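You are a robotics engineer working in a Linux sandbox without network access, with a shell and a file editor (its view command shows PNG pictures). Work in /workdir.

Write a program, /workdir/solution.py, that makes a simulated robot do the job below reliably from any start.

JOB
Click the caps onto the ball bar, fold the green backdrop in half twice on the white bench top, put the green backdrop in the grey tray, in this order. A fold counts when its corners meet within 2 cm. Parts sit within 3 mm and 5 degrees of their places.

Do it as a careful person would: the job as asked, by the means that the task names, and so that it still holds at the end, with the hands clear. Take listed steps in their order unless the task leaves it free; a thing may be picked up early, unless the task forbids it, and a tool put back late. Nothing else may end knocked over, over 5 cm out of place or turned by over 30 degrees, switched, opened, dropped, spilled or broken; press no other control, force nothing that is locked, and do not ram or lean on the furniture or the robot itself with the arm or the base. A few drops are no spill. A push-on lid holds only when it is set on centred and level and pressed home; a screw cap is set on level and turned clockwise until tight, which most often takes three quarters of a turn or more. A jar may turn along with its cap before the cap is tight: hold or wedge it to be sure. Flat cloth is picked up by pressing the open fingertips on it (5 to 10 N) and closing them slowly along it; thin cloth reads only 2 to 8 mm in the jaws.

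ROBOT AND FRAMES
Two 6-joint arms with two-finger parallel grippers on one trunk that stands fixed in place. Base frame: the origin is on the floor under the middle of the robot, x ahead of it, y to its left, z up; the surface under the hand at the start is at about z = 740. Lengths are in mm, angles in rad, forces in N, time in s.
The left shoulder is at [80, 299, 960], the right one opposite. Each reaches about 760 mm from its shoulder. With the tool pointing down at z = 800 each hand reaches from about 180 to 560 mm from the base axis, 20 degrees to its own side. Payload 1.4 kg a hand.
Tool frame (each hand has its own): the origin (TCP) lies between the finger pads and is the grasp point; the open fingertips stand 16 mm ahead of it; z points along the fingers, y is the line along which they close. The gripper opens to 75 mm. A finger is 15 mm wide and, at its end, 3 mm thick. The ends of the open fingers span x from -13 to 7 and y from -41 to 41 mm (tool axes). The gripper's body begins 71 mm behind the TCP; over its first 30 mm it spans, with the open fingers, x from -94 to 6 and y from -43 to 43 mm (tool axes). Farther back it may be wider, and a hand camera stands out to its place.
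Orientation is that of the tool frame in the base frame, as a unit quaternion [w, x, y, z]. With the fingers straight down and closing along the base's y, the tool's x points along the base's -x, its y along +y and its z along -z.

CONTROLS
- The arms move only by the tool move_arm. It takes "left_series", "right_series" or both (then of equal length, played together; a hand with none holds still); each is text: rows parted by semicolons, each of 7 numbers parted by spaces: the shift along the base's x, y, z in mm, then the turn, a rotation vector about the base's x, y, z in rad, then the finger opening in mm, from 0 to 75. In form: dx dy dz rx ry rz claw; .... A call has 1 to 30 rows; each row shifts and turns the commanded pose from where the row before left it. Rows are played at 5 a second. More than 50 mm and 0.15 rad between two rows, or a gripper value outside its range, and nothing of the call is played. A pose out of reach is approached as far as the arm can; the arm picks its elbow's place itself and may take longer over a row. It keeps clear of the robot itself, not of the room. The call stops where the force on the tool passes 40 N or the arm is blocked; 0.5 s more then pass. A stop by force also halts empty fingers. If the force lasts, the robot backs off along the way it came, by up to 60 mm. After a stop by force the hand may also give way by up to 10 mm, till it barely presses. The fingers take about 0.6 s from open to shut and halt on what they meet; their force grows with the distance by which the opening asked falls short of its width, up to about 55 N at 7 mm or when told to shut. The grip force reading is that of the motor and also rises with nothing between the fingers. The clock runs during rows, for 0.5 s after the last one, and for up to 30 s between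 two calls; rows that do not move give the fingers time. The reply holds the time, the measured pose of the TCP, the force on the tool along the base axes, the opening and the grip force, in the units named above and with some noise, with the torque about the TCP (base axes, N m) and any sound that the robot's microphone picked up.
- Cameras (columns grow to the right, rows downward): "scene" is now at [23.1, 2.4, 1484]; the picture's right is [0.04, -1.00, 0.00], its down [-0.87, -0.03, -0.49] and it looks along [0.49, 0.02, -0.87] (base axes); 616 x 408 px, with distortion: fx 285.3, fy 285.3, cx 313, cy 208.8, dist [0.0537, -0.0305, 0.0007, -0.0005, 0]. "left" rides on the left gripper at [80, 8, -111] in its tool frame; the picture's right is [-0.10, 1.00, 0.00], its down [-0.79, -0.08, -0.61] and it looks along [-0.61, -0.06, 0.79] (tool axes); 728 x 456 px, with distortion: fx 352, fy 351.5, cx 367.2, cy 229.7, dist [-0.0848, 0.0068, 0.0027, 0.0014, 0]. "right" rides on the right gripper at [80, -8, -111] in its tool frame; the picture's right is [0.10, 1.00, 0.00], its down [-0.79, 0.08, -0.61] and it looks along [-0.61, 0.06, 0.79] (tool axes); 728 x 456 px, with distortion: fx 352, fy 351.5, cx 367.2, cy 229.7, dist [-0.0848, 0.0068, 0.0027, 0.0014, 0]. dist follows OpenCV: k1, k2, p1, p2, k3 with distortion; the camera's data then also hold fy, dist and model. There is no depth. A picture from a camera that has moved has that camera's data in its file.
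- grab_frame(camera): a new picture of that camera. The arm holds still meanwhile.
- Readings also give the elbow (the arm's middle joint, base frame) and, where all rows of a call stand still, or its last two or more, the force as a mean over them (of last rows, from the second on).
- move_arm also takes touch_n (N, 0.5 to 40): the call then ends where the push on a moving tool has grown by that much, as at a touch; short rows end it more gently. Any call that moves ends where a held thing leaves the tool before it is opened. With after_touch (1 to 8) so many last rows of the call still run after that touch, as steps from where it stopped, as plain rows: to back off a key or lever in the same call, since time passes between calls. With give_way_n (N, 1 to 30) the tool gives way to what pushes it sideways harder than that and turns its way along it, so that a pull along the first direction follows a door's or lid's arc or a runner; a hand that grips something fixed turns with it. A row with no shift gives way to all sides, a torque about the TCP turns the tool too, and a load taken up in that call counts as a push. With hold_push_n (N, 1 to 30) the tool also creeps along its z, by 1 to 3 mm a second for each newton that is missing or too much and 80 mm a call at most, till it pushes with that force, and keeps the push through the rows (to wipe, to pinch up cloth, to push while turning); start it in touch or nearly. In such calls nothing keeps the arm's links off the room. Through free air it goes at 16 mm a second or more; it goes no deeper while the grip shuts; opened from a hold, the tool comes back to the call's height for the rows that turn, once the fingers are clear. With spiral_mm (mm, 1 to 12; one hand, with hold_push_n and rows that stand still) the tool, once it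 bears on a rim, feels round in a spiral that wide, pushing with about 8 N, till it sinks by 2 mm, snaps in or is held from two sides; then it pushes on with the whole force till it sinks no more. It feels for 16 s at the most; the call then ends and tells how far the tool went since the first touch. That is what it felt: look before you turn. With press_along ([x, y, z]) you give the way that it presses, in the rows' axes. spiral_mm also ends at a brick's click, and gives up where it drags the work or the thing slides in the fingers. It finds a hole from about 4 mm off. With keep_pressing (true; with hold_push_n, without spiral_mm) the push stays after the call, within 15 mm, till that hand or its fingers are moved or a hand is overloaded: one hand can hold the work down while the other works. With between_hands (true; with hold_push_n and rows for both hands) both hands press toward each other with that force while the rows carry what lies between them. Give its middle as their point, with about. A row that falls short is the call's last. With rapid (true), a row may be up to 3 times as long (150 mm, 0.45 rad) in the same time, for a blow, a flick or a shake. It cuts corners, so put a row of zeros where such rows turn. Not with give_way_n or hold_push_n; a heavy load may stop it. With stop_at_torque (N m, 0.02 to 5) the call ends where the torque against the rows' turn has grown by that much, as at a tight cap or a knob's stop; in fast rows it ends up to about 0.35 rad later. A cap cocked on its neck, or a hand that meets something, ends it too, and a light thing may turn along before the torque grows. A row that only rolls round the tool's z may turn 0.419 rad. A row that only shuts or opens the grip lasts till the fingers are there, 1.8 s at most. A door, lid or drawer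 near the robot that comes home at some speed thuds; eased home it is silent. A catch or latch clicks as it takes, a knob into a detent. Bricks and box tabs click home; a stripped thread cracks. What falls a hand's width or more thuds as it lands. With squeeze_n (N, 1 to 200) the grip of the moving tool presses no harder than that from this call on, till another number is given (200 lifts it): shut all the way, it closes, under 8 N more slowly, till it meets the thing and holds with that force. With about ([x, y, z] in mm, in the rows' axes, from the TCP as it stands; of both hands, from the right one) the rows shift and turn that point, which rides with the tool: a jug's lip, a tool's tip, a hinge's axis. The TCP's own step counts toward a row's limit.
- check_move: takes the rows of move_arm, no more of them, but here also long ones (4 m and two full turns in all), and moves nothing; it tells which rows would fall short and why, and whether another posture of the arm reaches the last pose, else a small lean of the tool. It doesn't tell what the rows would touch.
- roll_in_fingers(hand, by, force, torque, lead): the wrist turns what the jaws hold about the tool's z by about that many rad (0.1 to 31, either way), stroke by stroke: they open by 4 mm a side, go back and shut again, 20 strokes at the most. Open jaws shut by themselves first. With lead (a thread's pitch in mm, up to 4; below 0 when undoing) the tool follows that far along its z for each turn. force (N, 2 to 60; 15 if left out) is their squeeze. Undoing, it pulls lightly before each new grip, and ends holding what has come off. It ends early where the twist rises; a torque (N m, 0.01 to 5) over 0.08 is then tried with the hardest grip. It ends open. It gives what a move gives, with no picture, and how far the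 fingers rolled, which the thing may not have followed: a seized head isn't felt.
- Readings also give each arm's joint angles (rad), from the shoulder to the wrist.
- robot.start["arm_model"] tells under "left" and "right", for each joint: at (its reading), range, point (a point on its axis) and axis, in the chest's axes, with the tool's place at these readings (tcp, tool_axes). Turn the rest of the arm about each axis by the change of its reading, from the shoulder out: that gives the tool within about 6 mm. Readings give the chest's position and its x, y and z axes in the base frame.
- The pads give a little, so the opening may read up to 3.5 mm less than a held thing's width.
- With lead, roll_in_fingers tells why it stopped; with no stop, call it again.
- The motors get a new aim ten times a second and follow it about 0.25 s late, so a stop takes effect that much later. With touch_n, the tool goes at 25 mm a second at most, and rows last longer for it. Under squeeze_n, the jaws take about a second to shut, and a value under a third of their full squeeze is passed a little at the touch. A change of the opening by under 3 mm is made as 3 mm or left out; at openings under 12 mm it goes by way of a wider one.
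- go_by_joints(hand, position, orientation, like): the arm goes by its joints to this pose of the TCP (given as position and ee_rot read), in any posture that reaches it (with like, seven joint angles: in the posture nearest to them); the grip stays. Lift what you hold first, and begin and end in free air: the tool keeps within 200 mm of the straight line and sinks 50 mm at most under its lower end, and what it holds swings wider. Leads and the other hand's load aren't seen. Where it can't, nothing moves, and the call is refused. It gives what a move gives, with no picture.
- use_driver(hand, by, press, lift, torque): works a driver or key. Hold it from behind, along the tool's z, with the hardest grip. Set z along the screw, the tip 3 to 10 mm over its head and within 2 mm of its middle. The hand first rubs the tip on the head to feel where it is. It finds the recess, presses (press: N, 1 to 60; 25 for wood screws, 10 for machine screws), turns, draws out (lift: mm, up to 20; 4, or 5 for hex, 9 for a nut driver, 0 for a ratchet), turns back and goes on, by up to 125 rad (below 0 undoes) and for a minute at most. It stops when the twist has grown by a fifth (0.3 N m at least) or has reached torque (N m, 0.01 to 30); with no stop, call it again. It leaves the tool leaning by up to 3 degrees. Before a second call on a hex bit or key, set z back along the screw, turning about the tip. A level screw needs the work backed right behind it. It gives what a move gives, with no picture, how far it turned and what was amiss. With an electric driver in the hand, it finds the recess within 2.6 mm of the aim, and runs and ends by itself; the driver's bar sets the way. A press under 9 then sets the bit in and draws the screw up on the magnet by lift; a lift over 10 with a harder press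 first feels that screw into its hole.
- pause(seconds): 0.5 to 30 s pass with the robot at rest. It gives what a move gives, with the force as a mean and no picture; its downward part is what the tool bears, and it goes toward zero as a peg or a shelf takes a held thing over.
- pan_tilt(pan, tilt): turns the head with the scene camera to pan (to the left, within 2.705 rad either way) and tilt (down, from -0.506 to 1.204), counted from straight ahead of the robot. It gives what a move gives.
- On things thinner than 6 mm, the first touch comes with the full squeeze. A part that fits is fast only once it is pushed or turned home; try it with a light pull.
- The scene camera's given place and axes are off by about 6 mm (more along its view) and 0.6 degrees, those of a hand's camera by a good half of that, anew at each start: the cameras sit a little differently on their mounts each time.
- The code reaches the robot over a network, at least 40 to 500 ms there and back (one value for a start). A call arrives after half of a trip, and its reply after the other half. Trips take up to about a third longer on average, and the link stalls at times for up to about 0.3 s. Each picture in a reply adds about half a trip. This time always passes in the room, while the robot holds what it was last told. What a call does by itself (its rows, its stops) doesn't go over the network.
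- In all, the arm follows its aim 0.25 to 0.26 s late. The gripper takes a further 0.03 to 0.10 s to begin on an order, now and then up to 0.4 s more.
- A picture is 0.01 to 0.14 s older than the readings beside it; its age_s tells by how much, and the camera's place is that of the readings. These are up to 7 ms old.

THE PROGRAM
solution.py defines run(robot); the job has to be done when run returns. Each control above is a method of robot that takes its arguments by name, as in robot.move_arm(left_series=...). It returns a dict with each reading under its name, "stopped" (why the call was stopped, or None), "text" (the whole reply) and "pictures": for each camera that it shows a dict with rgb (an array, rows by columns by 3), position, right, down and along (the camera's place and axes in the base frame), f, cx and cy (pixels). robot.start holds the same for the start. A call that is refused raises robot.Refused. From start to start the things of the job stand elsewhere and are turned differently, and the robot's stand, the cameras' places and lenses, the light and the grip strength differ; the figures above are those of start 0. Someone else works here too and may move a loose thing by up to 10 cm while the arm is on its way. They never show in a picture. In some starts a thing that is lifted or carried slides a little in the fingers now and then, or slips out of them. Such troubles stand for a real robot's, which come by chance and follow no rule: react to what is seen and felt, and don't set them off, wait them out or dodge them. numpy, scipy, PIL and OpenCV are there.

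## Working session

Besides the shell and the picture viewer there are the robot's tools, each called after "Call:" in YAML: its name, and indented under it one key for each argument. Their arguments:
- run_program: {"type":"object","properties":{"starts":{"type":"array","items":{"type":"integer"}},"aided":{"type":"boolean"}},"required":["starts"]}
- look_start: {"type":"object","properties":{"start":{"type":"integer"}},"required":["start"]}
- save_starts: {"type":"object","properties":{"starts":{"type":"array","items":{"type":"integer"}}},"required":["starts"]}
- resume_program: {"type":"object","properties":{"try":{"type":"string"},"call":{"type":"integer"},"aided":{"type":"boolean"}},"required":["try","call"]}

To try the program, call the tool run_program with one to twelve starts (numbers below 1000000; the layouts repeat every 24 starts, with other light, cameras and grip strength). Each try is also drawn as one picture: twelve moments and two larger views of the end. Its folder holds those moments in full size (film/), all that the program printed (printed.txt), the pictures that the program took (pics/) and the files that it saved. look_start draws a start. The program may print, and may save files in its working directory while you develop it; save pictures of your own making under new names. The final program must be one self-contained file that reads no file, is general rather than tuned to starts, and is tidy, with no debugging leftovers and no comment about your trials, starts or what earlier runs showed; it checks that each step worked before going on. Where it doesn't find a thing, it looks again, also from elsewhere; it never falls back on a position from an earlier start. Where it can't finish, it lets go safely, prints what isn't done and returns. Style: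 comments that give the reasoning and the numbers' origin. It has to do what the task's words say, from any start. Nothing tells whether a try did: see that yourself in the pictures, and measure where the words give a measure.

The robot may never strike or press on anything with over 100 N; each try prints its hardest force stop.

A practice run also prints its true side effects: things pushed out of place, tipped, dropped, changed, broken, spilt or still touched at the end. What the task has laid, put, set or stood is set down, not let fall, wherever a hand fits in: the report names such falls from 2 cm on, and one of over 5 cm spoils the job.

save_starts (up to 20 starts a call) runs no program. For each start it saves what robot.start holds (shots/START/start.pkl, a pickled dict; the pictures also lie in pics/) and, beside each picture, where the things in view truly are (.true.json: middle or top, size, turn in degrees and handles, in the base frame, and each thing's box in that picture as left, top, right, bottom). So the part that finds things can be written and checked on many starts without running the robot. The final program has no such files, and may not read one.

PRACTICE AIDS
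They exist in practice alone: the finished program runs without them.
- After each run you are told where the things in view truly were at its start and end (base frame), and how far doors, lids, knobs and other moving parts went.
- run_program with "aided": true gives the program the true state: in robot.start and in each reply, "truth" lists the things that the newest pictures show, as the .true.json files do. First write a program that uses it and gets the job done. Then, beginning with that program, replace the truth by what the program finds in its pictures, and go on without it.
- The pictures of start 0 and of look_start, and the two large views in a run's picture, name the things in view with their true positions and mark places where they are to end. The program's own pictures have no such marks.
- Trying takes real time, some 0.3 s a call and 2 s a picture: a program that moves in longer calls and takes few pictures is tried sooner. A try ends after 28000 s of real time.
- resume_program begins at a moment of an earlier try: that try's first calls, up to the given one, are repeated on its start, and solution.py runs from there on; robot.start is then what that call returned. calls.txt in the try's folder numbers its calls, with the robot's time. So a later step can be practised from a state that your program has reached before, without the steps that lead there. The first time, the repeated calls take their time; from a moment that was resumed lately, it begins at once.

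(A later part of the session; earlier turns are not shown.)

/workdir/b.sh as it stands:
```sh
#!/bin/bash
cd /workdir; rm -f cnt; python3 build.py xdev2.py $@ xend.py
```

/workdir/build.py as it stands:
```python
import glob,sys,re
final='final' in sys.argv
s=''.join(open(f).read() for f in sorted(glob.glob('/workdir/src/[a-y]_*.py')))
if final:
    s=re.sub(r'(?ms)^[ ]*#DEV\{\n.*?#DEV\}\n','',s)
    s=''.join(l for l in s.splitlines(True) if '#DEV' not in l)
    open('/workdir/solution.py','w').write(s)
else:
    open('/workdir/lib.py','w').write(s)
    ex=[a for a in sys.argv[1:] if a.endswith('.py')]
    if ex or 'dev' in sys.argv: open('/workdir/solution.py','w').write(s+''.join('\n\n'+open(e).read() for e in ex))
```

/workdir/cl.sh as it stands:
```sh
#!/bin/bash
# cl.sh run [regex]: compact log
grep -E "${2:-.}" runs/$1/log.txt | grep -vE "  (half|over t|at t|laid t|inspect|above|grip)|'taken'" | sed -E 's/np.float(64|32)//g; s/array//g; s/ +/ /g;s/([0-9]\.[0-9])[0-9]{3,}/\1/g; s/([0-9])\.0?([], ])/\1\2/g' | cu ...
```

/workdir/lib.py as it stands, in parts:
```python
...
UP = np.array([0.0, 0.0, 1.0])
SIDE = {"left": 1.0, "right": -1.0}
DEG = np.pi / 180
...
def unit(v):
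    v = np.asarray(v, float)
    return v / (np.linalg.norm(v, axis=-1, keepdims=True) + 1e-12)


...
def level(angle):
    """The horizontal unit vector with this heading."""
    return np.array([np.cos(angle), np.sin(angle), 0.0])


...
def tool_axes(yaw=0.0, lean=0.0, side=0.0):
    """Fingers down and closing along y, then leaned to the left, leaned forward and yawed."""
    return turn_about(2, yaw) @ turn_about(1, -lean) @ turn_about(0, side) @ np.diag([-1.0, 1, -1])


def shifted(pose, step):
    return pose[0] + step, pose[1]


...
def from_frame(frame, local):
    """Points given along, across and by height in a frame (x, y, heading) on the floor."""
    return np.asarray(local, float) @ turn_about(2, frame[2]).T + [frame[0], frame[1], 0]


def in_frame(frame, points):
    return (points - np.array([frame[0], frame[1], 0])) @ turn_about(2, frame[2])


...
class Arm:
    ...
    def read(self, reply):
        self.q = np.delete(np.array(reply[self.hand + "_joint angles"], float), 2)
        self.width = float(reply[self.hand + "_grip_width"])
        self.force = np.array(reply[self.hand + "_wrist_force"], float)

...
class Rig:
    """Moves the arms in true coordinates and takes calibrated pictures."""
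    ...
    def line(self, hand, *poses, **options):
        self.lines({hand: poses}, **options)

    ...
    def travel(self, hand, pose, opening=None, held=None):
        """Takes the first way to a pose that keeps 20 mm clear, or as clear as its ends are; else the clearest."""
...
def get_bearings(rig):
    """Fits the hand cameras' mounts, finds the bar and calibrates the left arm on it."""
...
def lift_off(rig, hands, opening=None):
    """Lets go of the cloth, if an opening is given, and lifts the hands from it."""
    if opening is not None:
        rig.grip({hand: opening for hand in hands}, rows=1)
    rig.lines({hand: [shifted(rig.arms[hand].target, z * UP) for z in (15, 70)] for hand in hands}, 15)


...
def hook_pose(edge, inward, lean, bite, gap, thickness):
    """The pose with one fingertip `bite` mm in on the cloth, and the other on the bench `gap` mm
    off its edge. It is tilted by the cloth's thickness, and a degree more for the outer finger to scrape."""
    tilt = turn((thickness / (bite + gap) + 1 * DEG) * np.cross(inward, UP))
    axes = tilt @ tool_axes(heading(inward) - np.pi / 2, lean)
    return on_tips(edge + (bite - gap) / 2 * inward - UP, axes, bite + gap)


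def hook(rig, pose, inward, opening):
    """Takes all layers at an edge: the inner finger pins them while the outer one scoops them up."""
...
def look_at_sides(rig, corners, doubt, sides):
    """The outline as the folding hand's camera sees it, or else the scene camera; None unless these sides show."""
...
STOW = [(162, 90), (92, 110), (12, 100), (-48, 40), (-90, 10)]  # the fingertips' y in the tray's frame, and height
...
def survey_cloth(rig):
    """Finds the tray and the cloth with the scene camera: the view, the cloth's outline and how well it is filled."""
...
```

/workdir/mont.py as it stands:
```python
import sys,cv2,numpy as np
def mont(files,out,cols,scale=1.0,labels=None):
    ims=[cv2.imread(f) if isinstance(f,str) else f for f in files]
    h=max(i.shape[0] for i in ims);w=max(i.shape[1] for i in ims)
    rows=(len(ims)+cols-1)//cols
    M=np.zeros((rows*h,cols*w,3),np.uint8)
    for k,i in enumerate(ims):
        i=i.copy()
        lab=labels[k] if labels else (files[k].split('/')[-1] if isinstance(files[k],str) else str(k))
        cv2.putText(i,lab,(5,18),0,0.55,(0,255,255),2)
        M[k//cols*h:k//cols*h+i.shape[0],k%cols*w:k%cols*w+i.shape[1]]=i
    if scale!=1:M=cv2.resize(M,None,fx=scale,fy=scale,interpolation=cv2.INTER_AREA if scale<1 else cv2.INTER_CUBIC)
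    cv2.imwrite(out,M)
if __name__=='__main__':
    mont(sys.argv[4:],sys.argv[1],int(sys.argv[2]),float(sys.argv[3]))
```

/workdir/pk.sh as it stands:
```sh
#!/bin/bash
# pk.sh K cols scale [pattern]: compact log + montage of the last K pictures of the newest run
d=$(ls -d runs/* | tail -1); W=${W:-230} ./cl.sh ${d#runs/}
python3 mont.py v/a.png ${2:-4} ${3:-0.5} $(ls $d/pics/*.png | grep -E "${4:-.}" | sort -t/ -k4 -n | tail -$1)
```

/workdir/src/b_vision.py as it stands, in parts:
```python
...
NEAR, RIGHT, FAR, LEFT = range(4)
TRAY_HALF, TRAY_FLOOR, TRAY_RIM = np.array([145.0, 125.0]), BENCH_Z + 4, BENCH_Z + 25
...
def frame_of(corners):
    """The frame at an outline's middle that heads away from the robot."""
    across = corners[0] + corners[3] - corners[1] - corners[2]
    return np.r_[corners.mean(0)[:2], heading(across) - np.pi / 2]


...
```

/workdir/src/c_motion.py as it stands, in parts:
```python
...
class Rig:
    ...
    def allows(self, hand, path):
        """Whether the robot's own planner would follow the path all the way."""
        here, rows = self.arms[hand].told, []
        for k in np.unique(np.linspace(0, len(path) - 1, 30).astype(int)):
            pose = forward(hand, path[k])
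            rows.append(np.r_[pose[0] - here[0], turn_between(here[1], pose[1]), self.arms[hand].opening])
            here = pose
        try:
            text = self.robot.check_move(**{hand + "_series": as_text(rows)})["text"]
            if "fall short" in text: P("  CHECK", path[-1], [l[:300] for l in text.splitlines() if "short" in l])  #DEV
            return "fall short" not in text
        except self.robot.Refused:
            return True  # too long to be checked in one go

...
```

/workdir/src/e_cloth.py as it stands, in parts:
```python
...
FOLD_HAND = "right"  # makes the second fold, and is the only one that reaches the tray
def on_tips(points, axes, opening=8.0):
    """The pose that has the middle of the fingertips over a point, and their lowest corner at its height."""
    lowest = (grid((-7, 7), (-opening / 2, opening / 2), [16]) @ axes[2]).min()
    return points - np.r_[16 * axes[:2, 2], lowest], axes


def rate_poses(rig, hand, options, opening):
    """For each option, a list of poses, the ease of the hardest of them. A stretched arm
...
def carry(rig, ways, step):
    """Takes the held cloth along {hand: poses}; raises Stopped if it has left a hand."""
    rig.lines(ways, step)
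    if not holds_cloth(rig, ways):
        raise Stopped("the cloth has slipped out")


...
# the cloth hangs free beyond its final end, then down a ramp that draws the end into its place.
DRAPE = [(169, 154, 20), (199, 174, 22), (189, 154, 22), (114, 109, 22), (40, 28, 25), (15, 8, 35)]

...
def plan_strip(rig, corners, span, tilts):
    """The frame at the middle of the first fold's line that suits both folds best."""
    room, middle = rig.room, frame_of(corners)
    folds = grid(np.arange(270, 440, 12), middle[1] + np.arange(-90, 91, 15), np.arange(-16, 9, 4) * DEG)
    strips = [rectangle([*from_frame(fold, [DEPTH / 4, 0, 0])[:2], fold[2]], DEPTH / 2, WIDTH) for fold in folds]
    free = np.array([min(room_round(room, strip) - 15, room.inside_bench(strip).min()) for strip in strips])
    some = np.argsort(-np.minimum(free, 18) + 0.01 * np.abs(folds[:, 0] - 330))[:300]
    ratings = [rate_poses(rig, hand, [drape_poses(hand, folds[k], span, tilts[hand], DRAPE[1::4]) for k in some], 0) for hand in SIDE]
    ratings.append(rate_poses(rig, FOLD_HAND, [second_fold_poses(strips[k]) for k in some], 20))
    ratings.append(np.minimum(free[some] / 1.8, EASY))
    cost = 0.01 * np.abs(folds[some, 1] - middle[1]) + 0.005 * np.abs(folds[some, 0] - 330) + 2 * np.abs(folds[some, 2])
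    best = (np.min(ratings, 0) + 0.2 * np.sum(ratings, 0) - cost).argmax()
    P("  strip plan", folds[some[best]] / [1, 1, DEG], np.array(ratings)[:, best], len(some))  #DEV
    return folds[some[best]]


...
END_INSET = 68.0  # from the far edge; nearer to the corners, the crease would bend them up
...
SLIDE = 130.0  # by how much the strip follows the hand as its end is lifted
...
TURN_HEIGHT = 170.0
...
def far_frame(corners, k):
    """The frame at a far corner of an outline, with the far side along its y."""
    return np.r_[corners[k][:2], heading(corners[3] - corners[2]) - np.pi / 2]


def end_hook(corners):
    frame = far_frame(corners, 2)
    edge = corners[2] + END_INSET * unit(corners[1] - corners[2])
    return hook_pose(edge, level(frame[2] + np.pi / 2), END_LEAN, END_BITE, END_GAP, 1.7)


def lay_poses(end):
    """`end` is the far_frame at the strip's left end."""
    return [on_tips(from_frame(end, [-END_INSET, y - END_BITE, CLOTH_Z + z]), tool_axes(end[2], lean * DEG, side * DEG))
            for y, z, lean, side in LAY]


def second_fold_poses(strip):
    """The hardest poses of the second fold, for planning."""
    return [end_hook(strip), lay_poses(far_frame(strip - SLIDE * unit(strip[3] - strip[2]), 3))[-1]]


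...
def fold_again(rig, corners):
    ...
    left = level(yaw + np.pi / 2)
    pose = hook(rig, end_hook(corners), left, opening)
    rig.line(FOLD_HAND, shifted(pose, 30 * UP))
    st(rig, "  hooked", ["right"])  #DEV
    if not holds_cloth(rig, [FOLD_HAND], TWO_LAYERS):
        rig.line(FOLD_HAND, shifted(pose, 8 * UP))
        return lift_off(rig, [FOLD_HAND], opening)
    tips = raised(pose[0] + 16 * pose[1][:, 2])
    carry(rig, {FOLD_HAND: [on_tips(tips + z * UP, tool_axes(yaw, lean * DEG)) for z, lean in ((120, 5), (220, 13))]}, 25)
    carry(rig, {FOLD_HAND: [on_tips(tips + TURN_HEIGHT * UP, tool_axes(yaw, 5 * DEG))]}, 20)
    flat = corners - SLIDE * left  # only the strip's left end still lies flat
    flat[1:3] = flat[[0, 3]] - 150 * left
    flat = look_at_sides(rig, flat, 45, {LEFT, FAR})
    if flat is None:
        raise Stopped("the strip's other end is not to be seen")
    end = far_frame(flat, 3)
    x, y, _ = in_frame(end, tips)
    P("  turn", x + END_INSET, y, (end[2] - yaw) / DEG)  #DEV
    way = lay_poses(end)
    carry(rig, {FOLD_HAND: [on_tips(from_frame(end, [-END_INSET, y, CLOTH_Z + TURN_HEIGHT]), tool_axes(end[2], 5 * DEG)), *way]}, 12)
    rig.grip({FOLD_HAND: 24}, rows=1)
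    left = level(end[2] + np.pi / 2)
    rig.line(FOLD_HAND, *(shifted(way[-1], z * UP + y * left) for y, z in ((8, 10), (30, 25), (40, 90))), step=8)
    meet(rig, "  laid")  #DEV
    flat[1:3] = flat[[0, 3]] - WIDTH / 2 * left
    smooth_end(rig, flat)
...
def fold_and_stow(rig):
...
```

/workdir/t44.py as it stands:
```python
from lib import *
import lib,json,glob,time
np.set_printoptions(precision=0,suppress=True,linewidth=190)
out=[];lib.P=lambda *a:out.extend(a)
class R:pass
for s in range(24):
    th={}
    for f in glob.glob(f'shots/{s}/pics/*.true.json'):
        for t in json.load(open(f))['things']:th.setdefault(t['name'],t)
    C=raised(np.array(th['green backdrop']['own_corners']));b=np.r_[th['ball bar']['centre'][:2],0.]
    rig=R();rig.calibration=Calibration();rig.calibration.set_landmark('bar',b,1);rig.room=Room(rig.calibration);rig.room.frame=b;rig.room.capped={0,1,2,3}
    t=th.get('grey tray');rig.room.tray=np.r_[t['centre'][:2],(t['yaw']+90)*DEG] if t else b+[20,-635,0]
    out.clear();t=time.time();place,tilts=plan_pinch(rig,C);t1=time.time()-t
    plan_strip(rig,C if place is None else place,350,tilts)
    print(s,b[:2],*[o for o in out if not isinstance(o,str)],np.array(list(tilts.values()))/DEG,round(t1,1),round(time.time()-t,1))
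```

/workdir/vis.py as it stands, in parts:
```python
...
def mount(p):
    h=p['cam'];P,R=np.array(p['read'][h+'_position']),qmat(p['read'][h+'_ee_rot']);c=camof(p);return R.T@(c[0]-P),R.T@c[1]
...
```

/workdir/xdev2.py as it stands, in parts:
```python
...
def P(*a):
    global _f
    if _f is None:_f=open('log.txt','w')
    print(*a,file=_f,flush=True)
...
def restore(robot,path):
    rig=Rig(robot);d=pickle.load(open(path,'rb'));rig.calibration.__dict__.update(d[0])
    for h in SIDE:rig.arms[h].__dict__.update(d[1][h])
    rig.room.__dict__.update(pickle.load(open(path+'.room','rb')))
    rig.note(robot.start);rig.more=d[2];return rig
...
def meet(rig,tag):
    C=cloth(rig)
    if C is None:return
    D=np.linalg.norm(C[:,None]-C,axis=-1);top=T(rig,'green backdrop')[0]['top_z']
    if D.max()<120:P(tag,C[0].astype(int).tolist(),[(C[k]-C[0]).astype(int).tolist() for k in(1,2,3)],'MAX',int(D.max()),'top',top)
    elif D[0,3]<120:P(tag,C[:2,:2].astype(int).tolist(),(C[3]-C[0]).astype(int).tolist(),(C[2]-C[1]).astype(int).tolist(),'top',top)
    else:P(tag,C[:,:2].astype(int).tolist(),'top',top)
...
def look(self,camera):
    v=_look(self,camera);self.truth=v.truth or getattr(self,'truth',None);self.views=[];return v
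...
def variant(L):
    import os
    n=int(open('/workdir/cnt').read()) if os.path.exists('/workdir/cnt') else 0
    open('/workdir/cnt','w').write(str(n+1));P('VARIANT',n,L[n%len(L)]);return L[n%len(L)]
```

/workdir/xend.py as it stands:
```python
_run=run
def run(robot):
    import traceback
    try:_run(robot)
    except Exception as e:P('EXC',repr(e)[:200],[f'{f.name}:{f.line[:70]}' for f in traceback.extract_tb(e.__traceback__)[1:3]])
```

```bash
cd /workdir && python3 - <<'E'
s=open('src/e_cloth.py').read()
s=s.replace('''def second_fold_poses(strip):
    """The hardest poses of the second fold, for planning."""
    return [end_hook(strip), lay_poses(far_frame(strip - SLIDE * unit(strip[3] - strip[2]), 3))[-1]]
''','''def second_fold_poses(room, strip, share=1.0):
    """The hardest poses of the second fold, and the strip's slide, if the hand draws it a further
    share of the way toward the tray. The fold stays 45 mm off the rim, to leave room for a finger."""
    gap = in_frame(room.tray, (strip[[0, 3]] + strip[[1, 2]]) / 2)[:, 1].min() - TRAY_HALF[1]
    slide = SLIDE + share * np.clip(gap - SLIDE - 45, 0, 100)
    return [end_hook(strip), lay_poses(far_frame(strip - slide * unit(strip[3] - strip[2]), 3))[-1]], slide
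''')
s=s.replace("[second_fold_poses(strips[k]) for k in some]","[second_fold_poses(room, strips[k])[0] for k in some]")
s=s.replace('''    carry(rig, {FOLD_HAND: [on_tips(tips + z * UP, tool_axes(yaw, lean * DEG)) for z, lean in ((120, 5), (220, 13))]}, 25)
    carry(rig, {FOLD_HAND: [on_tips(tips + TURN_HEIGHT * UP, tool_axes(yaw, 5 * DEG))]}, 20)
    flat = corners - SLIDE * left  # only the strip's left end still lies flat
''','''    options, slides = zip(*(second_fold_poses(rig.room, corners, share) for share in np.linspace(0, 1, 5)))
    slide = slides[(rate_poses(rig, FOLD_HAND, options, 20) - 0.1 * np.arange(5)).argmax()]
    aside = (slide - SLIDE) * left
    carry(rig, {FOLD_HAND: [on_tips(spot + z * UP, tool_axes(yaw, lean * DEG))
                            for spot, z, lean in ((tips, 120, 5), (tips - aside, 220, 13))]}, 25)
    tips = tips - aside
    carry(rig, {FOLD_HAND: [on_tips(tips + TURN_HEIGHT * UP, tool_axes(yaw, 5 * DEG))]}, 20)
    flat = corners - slide * left  # only the strip's left end still lies flat
''')
s=s.replace('''P("  turn", x + END_INSET''','''P("  turn", slide, x + END_INSET''')
s=s.replace("DRAPE = [(169, 154, 20), (199, 174, 22), (189, 154, 22),","DRAPE = [(169, 154, 22), (199, 174, 26), (189, 154, 26),")
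open('src/e_cloth.py','w').write(s)
E
python3 build.py; python3 t44.py | sed -E 's/\. / /g;s/\.\]/]/g;s/ +/ /g;s/\[ /[/g' | awk '$1==2||$1==3||$1==9||$1==12||$1==16||$1==17||$1==18||$1==21||$1==8'
cat > x70.py <<'E'
def run(robot):
    rig=Rig(robot);get_bearings(rig)
    try:fold_and_stow(rig)
    finally:P(getattr(rig,'seen',0))
E
./b.sh x70.py
```

```text
2 [483 340] [492 82 9] [492 82 9] [10 9 8] [1 9 8] [366 82 -8] [10 10 10 10] 300 [0 6] 0.0 0.7
3 [433 390] [440 134 3] [440 134 3] [10 9 8] [10 9 8] [354 149 -16] [10 10 7 10] 300 [0 0] 0.0 0.7
8 [533 190] [544 -52 5] [544 -52 5] [-4 7 8] [8 9 8] [378 -66 0] [10 10 10 10] 300 [12 6] 0.0 0.7
9 [433 340] [524 84 9] [474 84 9] [10 9 8] [-29 -23 -17] [10 9 8] [10 9 8] [366 84 -8] [10 10 10 10] 300 [0 0] 0.1 0.7
12 [433 340] [441 64 4] [441 64 4] [10 9 8] [10 9 8] [366 80 -8] [10 10 10 10] 300 [0 0] 0.0 0.7
16 [483 340] [504 84 3] [504 84 3] [10 9 8] [1 9 8] [366 84 -8] [10 10 10 10] 300 [0 6] 0.1 0.7
17 [383 340] [439 60 6] [439 60 6] [10 9 8] [10 9 8] [366 76 -4] [10 10 10 10] 300 [0 0] 0.1 0.8
18 [483 390] [544 104 6] [481 104 3] [10 9 8] [-49 -40 -32] [10 9 8] [10 9 8] [354 134 -12] [7 10 10 6] 300 [0 0] 0.1 0.7
21 [483 340] [548 82 -0] [498 82 -0] [10 9 8] [-30 -19 -9] [10 9 8] [10 9 8] [366 82 -8] [10 10 10 10] 300 [0 0] 0.1 0.9
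```

Call:
run_program:
  starts: [0]
  aided: true

```text
start 0: the program ran to its end; ended at 258 s after 147 calls; force stops 0; side effects: none; picture: runs/129_start0/film.png
truly, at the start (base frame, mm): sphere cap middle [653.0, 451.0, 759.0], turned -31.0 degrees; sphere cap middle [361.0, 394.0, 759.0], turned 169.0 degrees; sphere cap middle [281.0, 362.0, 759.0], turned -144.0 degrees; sphere cap middle [476.0, 379.0, 759.0], turned 149.0 degrees; green backdrop middle [440.0, 44.0, 741.0], its own corners [[278.0, 225.0, 741.0], [296.0, -154.0, 741.0], [604.0, -137.0, 741.0], [582.0, 241.0, 742.0]], 98% lying open; white bench top top [498.0, -295.0, 740.0], turned -90.0 degrees; tray top [412.0, -342.0, 744.0], turned -90.0 degrees; ball bar middle [383.0, 290.0, 771.0], turned -90.0 degrees; grey tray middle [412.0, -342.0, 752.0], turned -90.0 degrees
truly, at the end (base frame, mm): sphere cap middle [653.0, 451.0, 759.0], turned -31.0 degrees; sphere cap middle [361.0, 394.0, 759.0], turned 169.0 degrees; sphere cap middle [281.0, 362.0, 759.0], turned -144.0 degrees; sphere cap middle [476.0, 379.0, 759.0], turned 149.0 degrees; green backdrop middle [432.0, -349.0, 749.0], its own corners [[485.0, -232.0, 745.0], [486.0, -270.0, 755.0], [477.0, -247.0, 751.0], [485.0, -236.0, 747.0]], 26% lying open; white bench top top [498.0, -295.0, 740.0], turned -90.0 degrees; tray top [412.0, -342.0, 744.0], turned -90.0 degrees; ball bar middle [383.0, 290.0, 771.0], turned -90.0 degrees; grey tray middle [412.0, -342.0, 752.0], turned -90.0 degrees
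```

```bash
cd /workdir && ./pk.sh 12 4 0.5
```

```text
 tray scene [ 408.3 -342.4 0.4] (np.int64(102), np.int64(104), 104)
survey 67.3 0 [435.9 44.6 2.8] [308 379.7] 0.96
 true [[278, 225], [296, -154], [604, -137], [582, 241]] top 752.0
 pinch plan [437.5 43.2 2.8] [437.5 43.2 2.8] [10 9 7.9] [10 9 7.9]
 hover [2, 2] [(2, (7.9)), (2, (0.6))] [True, True] [[-2, 0], [-3, -1], [-4, -3], [-3, 1]]
 press left [-2.2 -2.1 -0.2] [-0.2 0.4 0 ] 14.7
 press right [-1.1 1.2 1.6] [0.1 0.2 0.3] 16.2
 pinched t 158.4 l e[-3 -2 -1] w2 r e[-1 -2 1] w2.0
 strip plan [354 28.1 0 ] [10 10 10 10] 300
 hang t 165 l e[-1 -0 -3] w2 r e[-1 -0 -4] w2.0
 tray scene [ 409.3 -340 0.4] (np.int64(98), np.int64(104), 104)
survey 182.6 1 [434.5 29.3 -1.1] [153.6 384.8] 0.94
 true [[511, 221], [509, -167]] [0, -3, 2] [1, 1, 1] top 749.0
 sides right {0, 1, 2} [ 0.3 0 1 -2.1 -2.2 -2.9 1.6 0 ] ['', '', [-3, -1], [5, 2]]
 press right [-0.4 -0.4 1.2] [-0.3 0.1 0.3] 14.5
 hooked t 195.6 r e[-2 3 -3] w3.1
 sides right {1, 2, 3} [ -0.5 -22.8 -1.6 -68.8 39.8 -20.5 6.1 -1.1] ['', '', '', [-3, 0]]
 turn 130 -47.9 -199.3 11.4
 laid [526, 109, 741] [[-3, -22, 16], [-5, -6, 11], [1, -3, 2]] MAX 27 top 768.0
 sides right {1, 2, 3} [-3.5 19.8 0.2 -1.1 11.8 8.7 7.4 19.1] ['', '', '', [0, 2]]
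 press right [-2.9 -2.5 -2.7] [-0.5 0.6 0 ] 8.6
 swept [537, 100, 741] [[-1, -22, 10], [-6, -4, 7], [1, -4, 2]] MAX 24 top 767.0
 tray scene [ 409.2 -340 0.4] (np.int64(98), np.int64(104), 104)
survey 228.5 2 [468.7 -2.9 6.1] [157 199] 0.9
 true [537, 100, 741] [[-1, -22, 10], [-6, -4, 7], [1, -4, 2]] MAX 24 top 767.0
 sides right {1, 2, 3} [ 0.2 -2.3 0.2 -3.1 0.4 1.3 2.3 0.5] ['', '', '', [-1, 3]]
 press right [-2.4 -0.2 0.7] [-0.8 0.3 0.2] 13.9
 hooked t 243.2 r e[-0 -2 -3] w3.7
 tray right False (np.int64(14), np.int64(34), 508)
 stow 71.2 228.6 [ 28.6 -90 767.5] [ 0.1 0 -1 ] [10]
 stowed [485, -232, 745] [[1, -38, 10], [-8, -15, 6], [0, -4, 2]] MAX 39 top 771.0
 tray scene [ 409.2 -339.9 0.4] (np.int64(98), np.int64(104), 104)
survey 258.2 2 [ 429.2 -348.6 12.1] [153 207.9] 0.92
 true [485, -232, 745] [[1, -38, 10], [-8, -15, 6], [0, -4, 2]] MAX 39 top 771.0
[('l', 1, 1), ('l', 0, 0), ('l', 3, 5), ('l', 1, 11), ('r', 2, 1), ('r', 2, 3), ('r', 1, 0), ('r', 3, 4), ('r', 1, 0), ('r', 3, 3), ('r', 2, 1)]
```

```bash
cd /workdir && python3 mont.py v/a.png 3 0.66 $(ls runs/129_start0/pics/*right.png | sort -t/ -k4 -n | tail -6)
```

```text
(no output)
```

View /workdir/v/a.png

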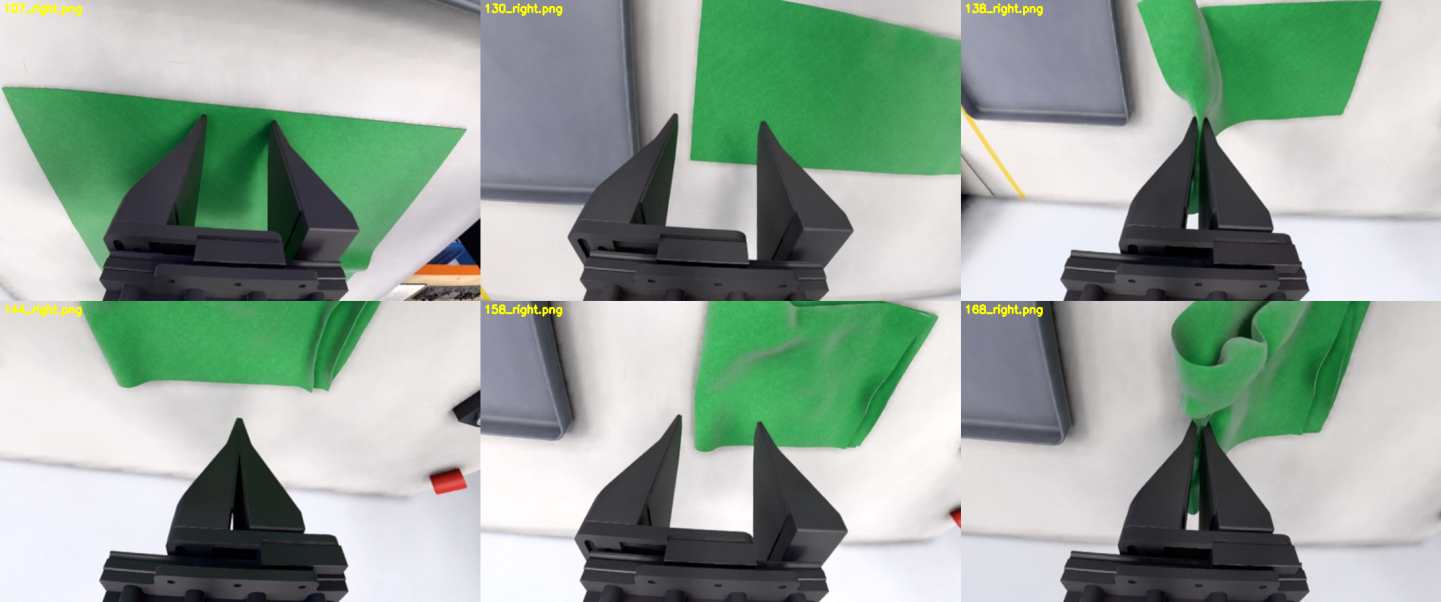

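```bash
cd /workdir; cat x63.py; for r in 11{4,5,6,7,8,9} 120 121; do echo $r; W=150 ./cl.sh ${r}_start0 "VARIANT|released|swept|down|dy"; done
```

```text
def run(robot):
    bite,fin,nin,fl,Ht=variant([(43,30,14,-15,170),(36,30,14,-15,177),(43,22,14,-12,170)]);H=220
    rig=restore(robot,'/workdir/runs/107_start0/state.pkl');cal=rig.calibration
    C=cloth(rig);r=rig.arms['right'];l=rig.arms['left'];v=unit(C[0]+C[3]-C[1]-C[2]);v[2]=0;u=np.cross(v,UP);yaw=heading(u)
    A=raised((C[1]+C[2])/2);B=A-155*u
    R={'right':tool_axes(yaw,fl*DEG),'left':tool_axes(yaw,42*DEG)}
    spec={'right':(A-fin*u,v,R['right']),'left':(B+(nin+4)*u,v,R['left'])}
    pre={h:press_pose(spec[h][0]+18*v,R[h],51) for h in SIDE};P(gaps2(pre['left'],pre['right'],51),rig.room.ease('right',(pre['right'][0][None],pre['right'][1][None]),51))
    rig.travel('left',shifted(pre['left'],30*UP-15*u),51);rig.travel('right',shifted(pre['right'],50*UP+15*u-60*v),51)
    g=edge_pinches(rig,spec,bite,F=9,first=False,lead=1)
    t0={h:raised(g[h][0]+16*g[h][1][:,2]) for h in SIDE}
    want={'right':np.array([0,fl,0]),'left':np.array([0,42,0])}
    def at(dy,z):return best_pair(rig,{h:t0[h]+dy*v+z*UP for h in SIDE},yaw,want)
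    def go(*W,step=20):lines(rig,{h:[w[h] for w in W] for h in SIDE},step=step)
    go({h:shifted(g[h],30*UP) for h in SIDE});st(rig,'lift');pics(rig,'right')
    go(at(0,120),at(0,H),step=25)
    go(at(0,Ht));st(rig,'turn',[])
    C=cloth(rig);D=(C[0]+C[3])/2;dy=(D-t0['right'])@v-bite;dx=(D-A)@u;P('dy',dy,'dx',dx)
    for h in SIDE:t0[h]=t0[h]+dx*u
    go(at(dy-125,Ht-25),at(dy-30,45),at(dy+5,14),step=12);C=cloth(rig);P('down',(tip(r)-C[0])@v,(tip(r)-C[0])@u,rel(rig,v));pics(rig,'right');dump(rig,v=v)
    rig.grip({h:24 for h in SIDE},rows=1)
    lines(rig,{h:[shifted(rig.arms[h].target,10*UP+8*v),shifted(rig.arms[h].target,25*UP+30*v),shifted(rig.arms[h].target,50*UP+40*v)] for h in SIDE},step=8);P('released',rel(rig,v));pics(rig,'right')
    lines(rig,{'right':[shifted(r.target,np.array([-20,-220,40.]))]})
    for a,b in((25,80),(125,70)):
        C=cloth(rig);D=raised((C[0]+C[3])/2,746);unroll(rig,'left',D-a*u-b*v,v)
    observe(rig,'left',D-70*u-40*v,-30,30,0,250);pics(rig,'left');dump(rig,'end.pkl',v=v)
114
VARIANT 0 -24
115
116
117
118
VARIANT 0 (43, 30, 14, -15, 170)
dy 159.6 dx 13.3
down -48.1 -33.7 ([[-8, -55, 7], [-8, -46, 20]], 773, ([560.5, 62.5]))
released ([[-6, -7, 21], [-5, -7, 17]], 762, ([563.5, 58.5]))
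swept ([[-4, 0, 14], [-6, 1, 12]], 760, ([565.5, 40 ]))
swept ([[-5, 0, 13], [-5, 0, 12]], 758, ([557, 35]))
119
VARIANT 1 (36, 30, 14, -15, 177)
dy 163.8 dx 13.1
down -40.8 -38.2 ([[-9, -36, 15], [-8, -38, 20]], 771, ([560.5, 52 ]))
released ([[-2, -14, 19], [-1, 4, 15]], 762, ([561.5, 51 ]))
swept ([[-2, -5, 17], [0, 6, 13]], 762, ([564.5, 30 ]))
swept ([[-1, -5, 17], [0, 7, 12]], 761, ([555.5, 27 ]))
120
VARIANT 0 ('right', 43, 68, -12, 220, 10)
dy 168.6 dx 16.2
down ([[-13, -63, 25], [-15, -64, 31]], 782, ([567.5, 71.5]))
released ([[-3, -7, 17], [-5, 7, 8]], 766, ([567.5, 71.5]))
121
VARIANT 1 ('left', 43, 70, 28, 170, -30)
dy 207.3 dx -12.7
down ([[-25, -87, 4], [-15, -75, 21]], 779, ([547.5, 113.5]))
released ([[-28, -81, 23], [0, 0, 9]], 766, ([547.5, 113.5]))
```

```bash
cd /workdir
cat > rc.sh <<'E'
#!/bin/bash
# call numbers of the scene pictures of a run
grep -n "scene" runs/$1/calls.txt | cut -c1-80 | tail -${2:-5}
E
chmod +x rc.sh; ./rc.sh 129_start0; head -3 runs/129_start0/calls.txt | cut -c1-100
```

```text
1 4.3 s move_arm
2 5.4 s pan_tilt
3 5.5 s grab_frame
```

```bash
cd /workdir && cat > rc.sh <<'E'
#!/bin/bash
# resume call numbers for each survey of a run
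python3 - <<F
import re
calls=[l.split() for l in open('/workdir/runs/$1/calls.txt')]
for i,l in enumerate(l for l in open('/workdir/runs/$1/log.txt') if l.startswith('survey') and 'set(' not in l and '{' not in l):
    t=float(l.split()[1]);c=[c for c in calls if float(c[1])>=t-.06 and c[3]=='grab_frame'];print('state',i,l.split()[1:3],'call',c[0][0])
F
E
./rc.sh 129_start0; sed -n '95,100p' runs/129_start0/calls.txt
```

```text
state 0 ['67.3', '0'] call 34
state 1 ['182.6', '1'] call 105
state 2 ['228.5', '2'] call 129
state 3 ['258.2', '2'] call 147
95 165.0 s pause
96 168.2 s move_arm
97 170.2 s move_arm
98 172.1 s move_arm
99 173.5 s move_arm
100 175.5 s move_arm
```

```bash
cd /workdir && cat >> xdev2.py <<'E'
def watch(rig,h,target,yaw,lean,side,dist,off=20):
    axes=tool_axes(yaw*DEG,lean*DEG,side*DEG);m=rig.calibration.mount[h][0];ray=np.array([-np.sin(off*DEG),-0.05*SIDE[h],np.cos(off*DEG)])
    rig.travel(h,(np.asarray(target,float)-axes@(m+dist*ray),axes),75)
E
cat > x71.py <<'E'
def run(robot):
    inset,bite,lean=variant([(77,34,5),(45,34,5),(77,52,-10)])
    rig=restore(robot,'/workdir/runs/129_start0/state2.pkl');room=rig.room;h='right'
    view,corners,fill=survey_cloth(rig);opening=bite+12
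    watch(rig,'left',[500,-130,790],-75,30,-15,420)
    def hp(c):return hook_pose(c[2]+inset*unit(c[1]-c[2]),level(frame_of(c)[2]+np.pi/2),lean*DEG,bite,12,3.5)
    rig.travel(h,shifted(hp(corners),80*UP),opening);corners=look_at_sides(rig,corners,20,{RIGHT});yaw=frame_of(corners)[2]
    pose=hook(rig,hp(corners),level(yaw+np.pi/2),opening);rig.line(h,shifted(pose,12*UP));rig.look(h);meet(rig,rig.arms[h].width);rig.look('left')
    x,y,_=in_frame(room.tray,pose[0]);lane=77-inset+15
    for k,(along,z) in enumerate([(y-40,80)]+STOW):
        rig.line(h,on_tips(from_frame(room.tray,[lane+(x-lane)*np.clip((along-92)/(y-92),0,1),along,741+z]),tool_axes(room.tray[2],5*DEG)),step=15)
        rig.look('left' if k<4 else h);meet(rig,(int(along),z))
    lift_off(rig,[h],26);rig.look(h);meet(rig,'end')
E
./b.sh x71.py
```

```text
(no output)
```

Call:
resume_program:
  try: "129_start0"
  call: 129
  aided: true

```text
start 0: the program ran to its end; ended at 232 s after 20 calls; force stops 0; side effects: none; picture: runs/130_start0/film.png
truly, at the start (base frame, mm): sphere cap middle [653.0, 451.0, 759.0], turned -31.0 degrees; sphere cap middle [361.0, 394.0, 759.0], turned 169.0 degrees; sphere cap middle [281.0, 362.0, 759.0], turned -144.0 degrees; sphere cap middle [476.0, 379.0, 759.0], turned 149.0 degrees; green backdrop middle [440.0, 44.0, 741.0], its own corners [[278.0, 225.0, 741.0], [296.0, -154.0, 741.0], [604.0, -137.0, 741.0], [582.0, 241.0, 742.0]], 98% lying open; white bench top top [498.0, -295.0, 740.0], turned -90.0 degrees; tray top [412.0, -342.0, 744.0], turned -90.0 degrees; ball bar middle [383.0, 290.0, 771.0], turned -90.0 degrees; grey tray middle [412.0, -342.0, 752.0], turned -90.0 degrees
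truly, at the end (base frame, mm): sphere cap middle [653.0, 451.0, 759.0], turned -31.0 degrees; sphere cap middle [361.0, 394.0, 759.0], turned 169.0 degrees; sphere cap middle [281.0, 362.0, 759.0], turned -144.0 degrees; sphere cap middle [476.0, 379.0, 759.0], turned 149.0 degrees; green backdrop middle [474.0, -5.0, 744.0], its own corners [[537.0, 100.0, 741.0], [536.0, 78.0, 751.0], [531.0, 96.0, 748.0], [538.0, 96.0, 743.0]], 26% lying open; white bench top top [498.0, -295.0, 740.0], turned -90.0 degrees; tray top [412.0, -342.0, 744.0], turned -90.0 degrees; ball bar middle [383.0, 290.0, 771.0], turned -90.0 degrees; grey tray middle [412.0, -342.0, 752.0], turned -90.0 degrees
```

```bash
cd /workdir && ./pk.sh 9 3 0.66
```

```text
VARIANT 0 (77, 34, 5)
 tray scene [ 409.1 -339.9 0.4] (np.int64(99), np.int64(104), 104)
 CHECK [ 0.3 1.1 0.2 1.7 1 -1 ] ['left hand would fall short: row 20 (row 20: joint 4 at its end (1 is at the shoulder); short by 7 mm and 0.035 rad; no clear posture reaches the last pose from here; it does with the tool turned b
 CHECK [ 0.3 1.1 0.2 1.7 1 -1 ] ['left hand would fall short: row 20 (row 20: joint 4 at its end (1 is at the shoulder); short by 8 mm and 0.052 rad; no clear posture reaches the last pose from here; it does with the tool turned b
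 CHECK [ 0.3 1.1 0.2 1.7 1 -1 ] ['left hand would fall short: row 23 (row 23: joint 4 at its end (1 is at the shoulder); short by 6 mm and 0.035 rad; no clear posture reaches the last pose from here; it does with the tool turned b
 CHECK [ 0.3 1.1 0.2 1.7 1 -1 ] ['left hand would fall short: row 22 (row 22: joint 4 at its end (1 is at the shoulder); short by 8 mm and 0.052 rad; no clear posture reaches the last pose from here; it does with the tool turned b
 CHECK [ 0.3 1.1 0.2 1.7 1 -1 ] ['left hand would fall short: row 24 (row 24: joint 4 at its end (1 is at the shoulder); short by 16 mm and 0.087 rad; no clear posture reaches the last pose from here; it does with the tool turned 
 CHECK [ 0.3 1.1 0.2 1.7 1 -1 ] ['left hand would fall short: row 29, 30 (row 29: joint 4 at its end (1 is at the shoulder); short by 23 mm and 0.105 rad; no clear posture reaches the last pose from here; it does with the tool tur
 CHECK [ 0.3 1.1 0.2 1.7 1 -1 ] ['left hand would fall short: row 26 (row 26: joint 4 at its end (1 is at the shoulder); short by 7 mm and 0.035 rad; no clear posture reaches the last pose from here; it does with the tool turned b
 CHECK [ 0.3 1.1 0.2 1.7 1 -1 ] ['left hand would fall short: row 26 (row 26: joint 4 at its end (1 is at the shoulder); short by 8 mm and 0.052 rad; no clear posture reaches the last pose from here; it does with the tool turned b
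 CHECK [ 0.3 1.1 0.2 1.7 1 -1 ] ['left hand would fall short: row 29 (row 29: joint 4 at its end (1 is at the shoulder); short by 7 mm and 0.035 rad; no clear posture reaches the last pose from here; it does with the tool turned b
 CHECK [ 0.3 1.1 0.2 1.7 1 -1 ] ['left hand would fall short: row 28 (row 28: joint 4 at its end (1 is at the shoulder); short by 8 mm and 0.052 rad; no clear posture reaches the last pose from here; it does with the tool turned b
 CHECK [ 0.3 1.1 0.2 1.7 1 -1 ] ['left hand would fall short: row 30 (row 30: joint 4 at its end (1 is at the shoulder); short by 16 mm and 0.087 rad; no clear posture reaches the last pose from here; it does with the tool turned 
 CHECK [ 0.3 1.1 0.2 1.7 1 -1 ] ['left hand would fall short: row 30 (row 30: joint 4 at its end (1 is at the shoulder); short by 22 mm and 0.105 rad; no clear posture reaches the last pose from here; it does with the tool turned 
 CHECK [ 0.3 1.1 0.2 1.7 1 -1 ] ['left hand would fall short: row 20 (row 20: joint 4 at its end (1 is at the shoulder); short by 7 mm and 0.035 rad; no clear posture reaches the last pose from here; it does with the tool turned b
 CHECK [ 0.3 1.1 0.2 1.7 1 -1 ] ['left hand would fall short: row 20 (row 20: joint 4 at its end (1 is at the shoulder); short by 8 mm and 0.052 rad; no clear posture reaches the last pose from here; it does with the tool turned b
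 CHECK [ 0.3 1.1 0.2 1.7 1 -1 ] ['left hand would fall short: row 28 (row 28: joint 4 at its end (1 is at the shoulder); short by 7 mm and 0.035 rad; no clear posture reaches the last pose from here; it does with the tool turned b
 CHECK [ 0.3 1.1 0.2 1.7 1 -1 ] ['left hand would fall short: row 28 (row 28: joint 4 at its end (1 is at the shoulder); short by 8 mm and 0.052 rad; no clear posture reaches the last pose from here; it does with the tool turned b
 CHECK [ 0.3 1.1 0.2 1.7 1 -1 ] ['left hand would fall short: row 30 (row 30: joint 4 at its end (1 is at the shoulder); short by 16 mm and 0.087 rad; no clear posture reaches the last pose from here; it does with the tool turned 
 CHECK [ 0.3 1.1 0.2 1.7 1 -1 ] ['left hand would fall short: row 30 (row 30: joint 4 at its end (1 is at the shoulder); short by 22 mm and 0.105 rad; no clear posture reaches the last pose from here; it does with the tool turned 
 TIGHT 129.2 [] [ 0 -0.2 1.5 0.9 1.6 0 ] [ 0.3 1.1 0.2 1.7 1 -1 ]
EXC Stopped('there is no clear way') ["run:watch(rig,'left',[500,-130,790],-75,30,-15,420)", 'watch:rig.travel(h,(np.as(target,float)-axes@(m+dist*ray),axes),75)']
```

View /workdir/v/a.png

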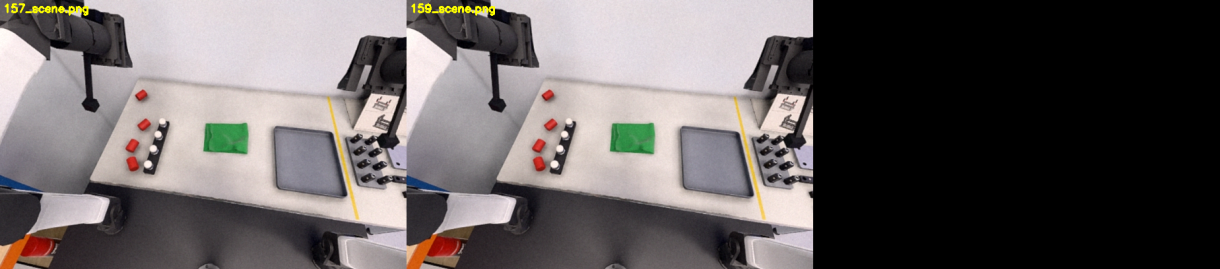

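```bash
cd /workdir && sed -i 's|P("  CHECK", path\[-1\], \[l\[:300\] for l in text.splitlines() if "short" in l\])|P("  CHECK", [l[:110] for l in text.splitlines() if "short" in l]) if not getattr(self, "told", 0) else 0; self.told = "fall short" in text|' src/c_motion.py && grep -n "CHECK" src/c_motion.py && sed -i "s|watch(rig,'left',\[500,-130,790\],-75,30,-15,420)|rig.travel('left',(np.array([560,150,830.]),tool_axes(-105*DEG,30*DEG,15*DEG)),75)|" x71.py && ./b.sh x71.py
```

```text
192:            if "fall short" in text: P("  CHECK", [l[:110] for l in text.splitlines() if "short" in l]) if not getattr(self, "told", 0) else 0; self.told = "fall short" in text  #DEV
```

Call:
resume_program:
  try: "129_start0"
  call: 129
  aided: true

```text
start 0: the program ran to its end; ended at 265 s after 31 calls; force stops 0; side effects: none; picture: runs/131_start0/film.png
truly, at the start (base frame, mm): sphere cap middle [653.0, 451.0, 759.0], turned -31.0 degrees; sphere cap middle [361.0, 394.0, 759.0], turned 169.0 degrees; sphere cap middle [281.0, 362.0, 759.0], turned -144.0 degrees; sphere cap middle [476.0, 379.0, 759.0], turned 149.0 degrees; green backdrop middle [440.0, 44.0, 741.0], its own corners [[278.0, 225.0, 741.0], [296.0, -154.0, 741.0], [604.0, -137.0, 741.0], [582.0, 241.0, 742.0]], 98% lying open; white bench top top [498.0, -295.0, 740.0], turned -90.0 degrees; tray top [412.0, -342.0, 744.0], turned -90.0 degrees; ball bar middle [383.0, 290.0, 771.0], turned -90.0 degrees; grey tray middle [412.0, -342.0, 752.0], turned -90.0 degrees
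truly, at the end (base frame, mm): sphere cap middle [361.0, 394.0, 759.0], turned 169.0 degrees; sphere cap middle [281.0, 362.0, 759.0], turned -144.0 degrees; sphere cap middle [476.0, 379.0, 759.0], turned 149.0 degrees; green backdrop middle [420.0, -350.0, 748.0], its own corners [[493.0, -247.0, 745.0], [494.0, -281.0, 756.0], [491.0, -262.0, 751.0], [493.0, -252.0, 748.0]], 26% lying open; white bench top top [498.0, -295.0, 740.0], turned -90.0 degrees; tray top [412.0, -342.0, 744.0], turned -90.0 degrees; grey tray middle [412.0, -342.0, 752.0], turned -90.0 degrees; hexagon post middle [409.0, -546.0, 776.0], turned -90.0 degrees; hexagon post middle [467.0, -546.0, 776.0], turned -90.0 degrees; hexagon post middle [351.0, -546.0, 776.0], turned -90.0 degrees; hexagon post middle [525.0, -546.0, 776.0], turned -90.0 degrees; post holder middle [438.0, -575.0, 747.0], turned -90.0 degrees; hexagon post middle [409.0, -604.0, 776.0], turned -90.0 degrees; hexagon post middle [467.0, -604.0, 776.0], turned -90.0 degrees; hexagon post middle [351.0, -604.0, 776.0], turned -90.0 degrees; hexagon post middle [525.0, -604.0, 776.0], turned -90.0 degrees
```

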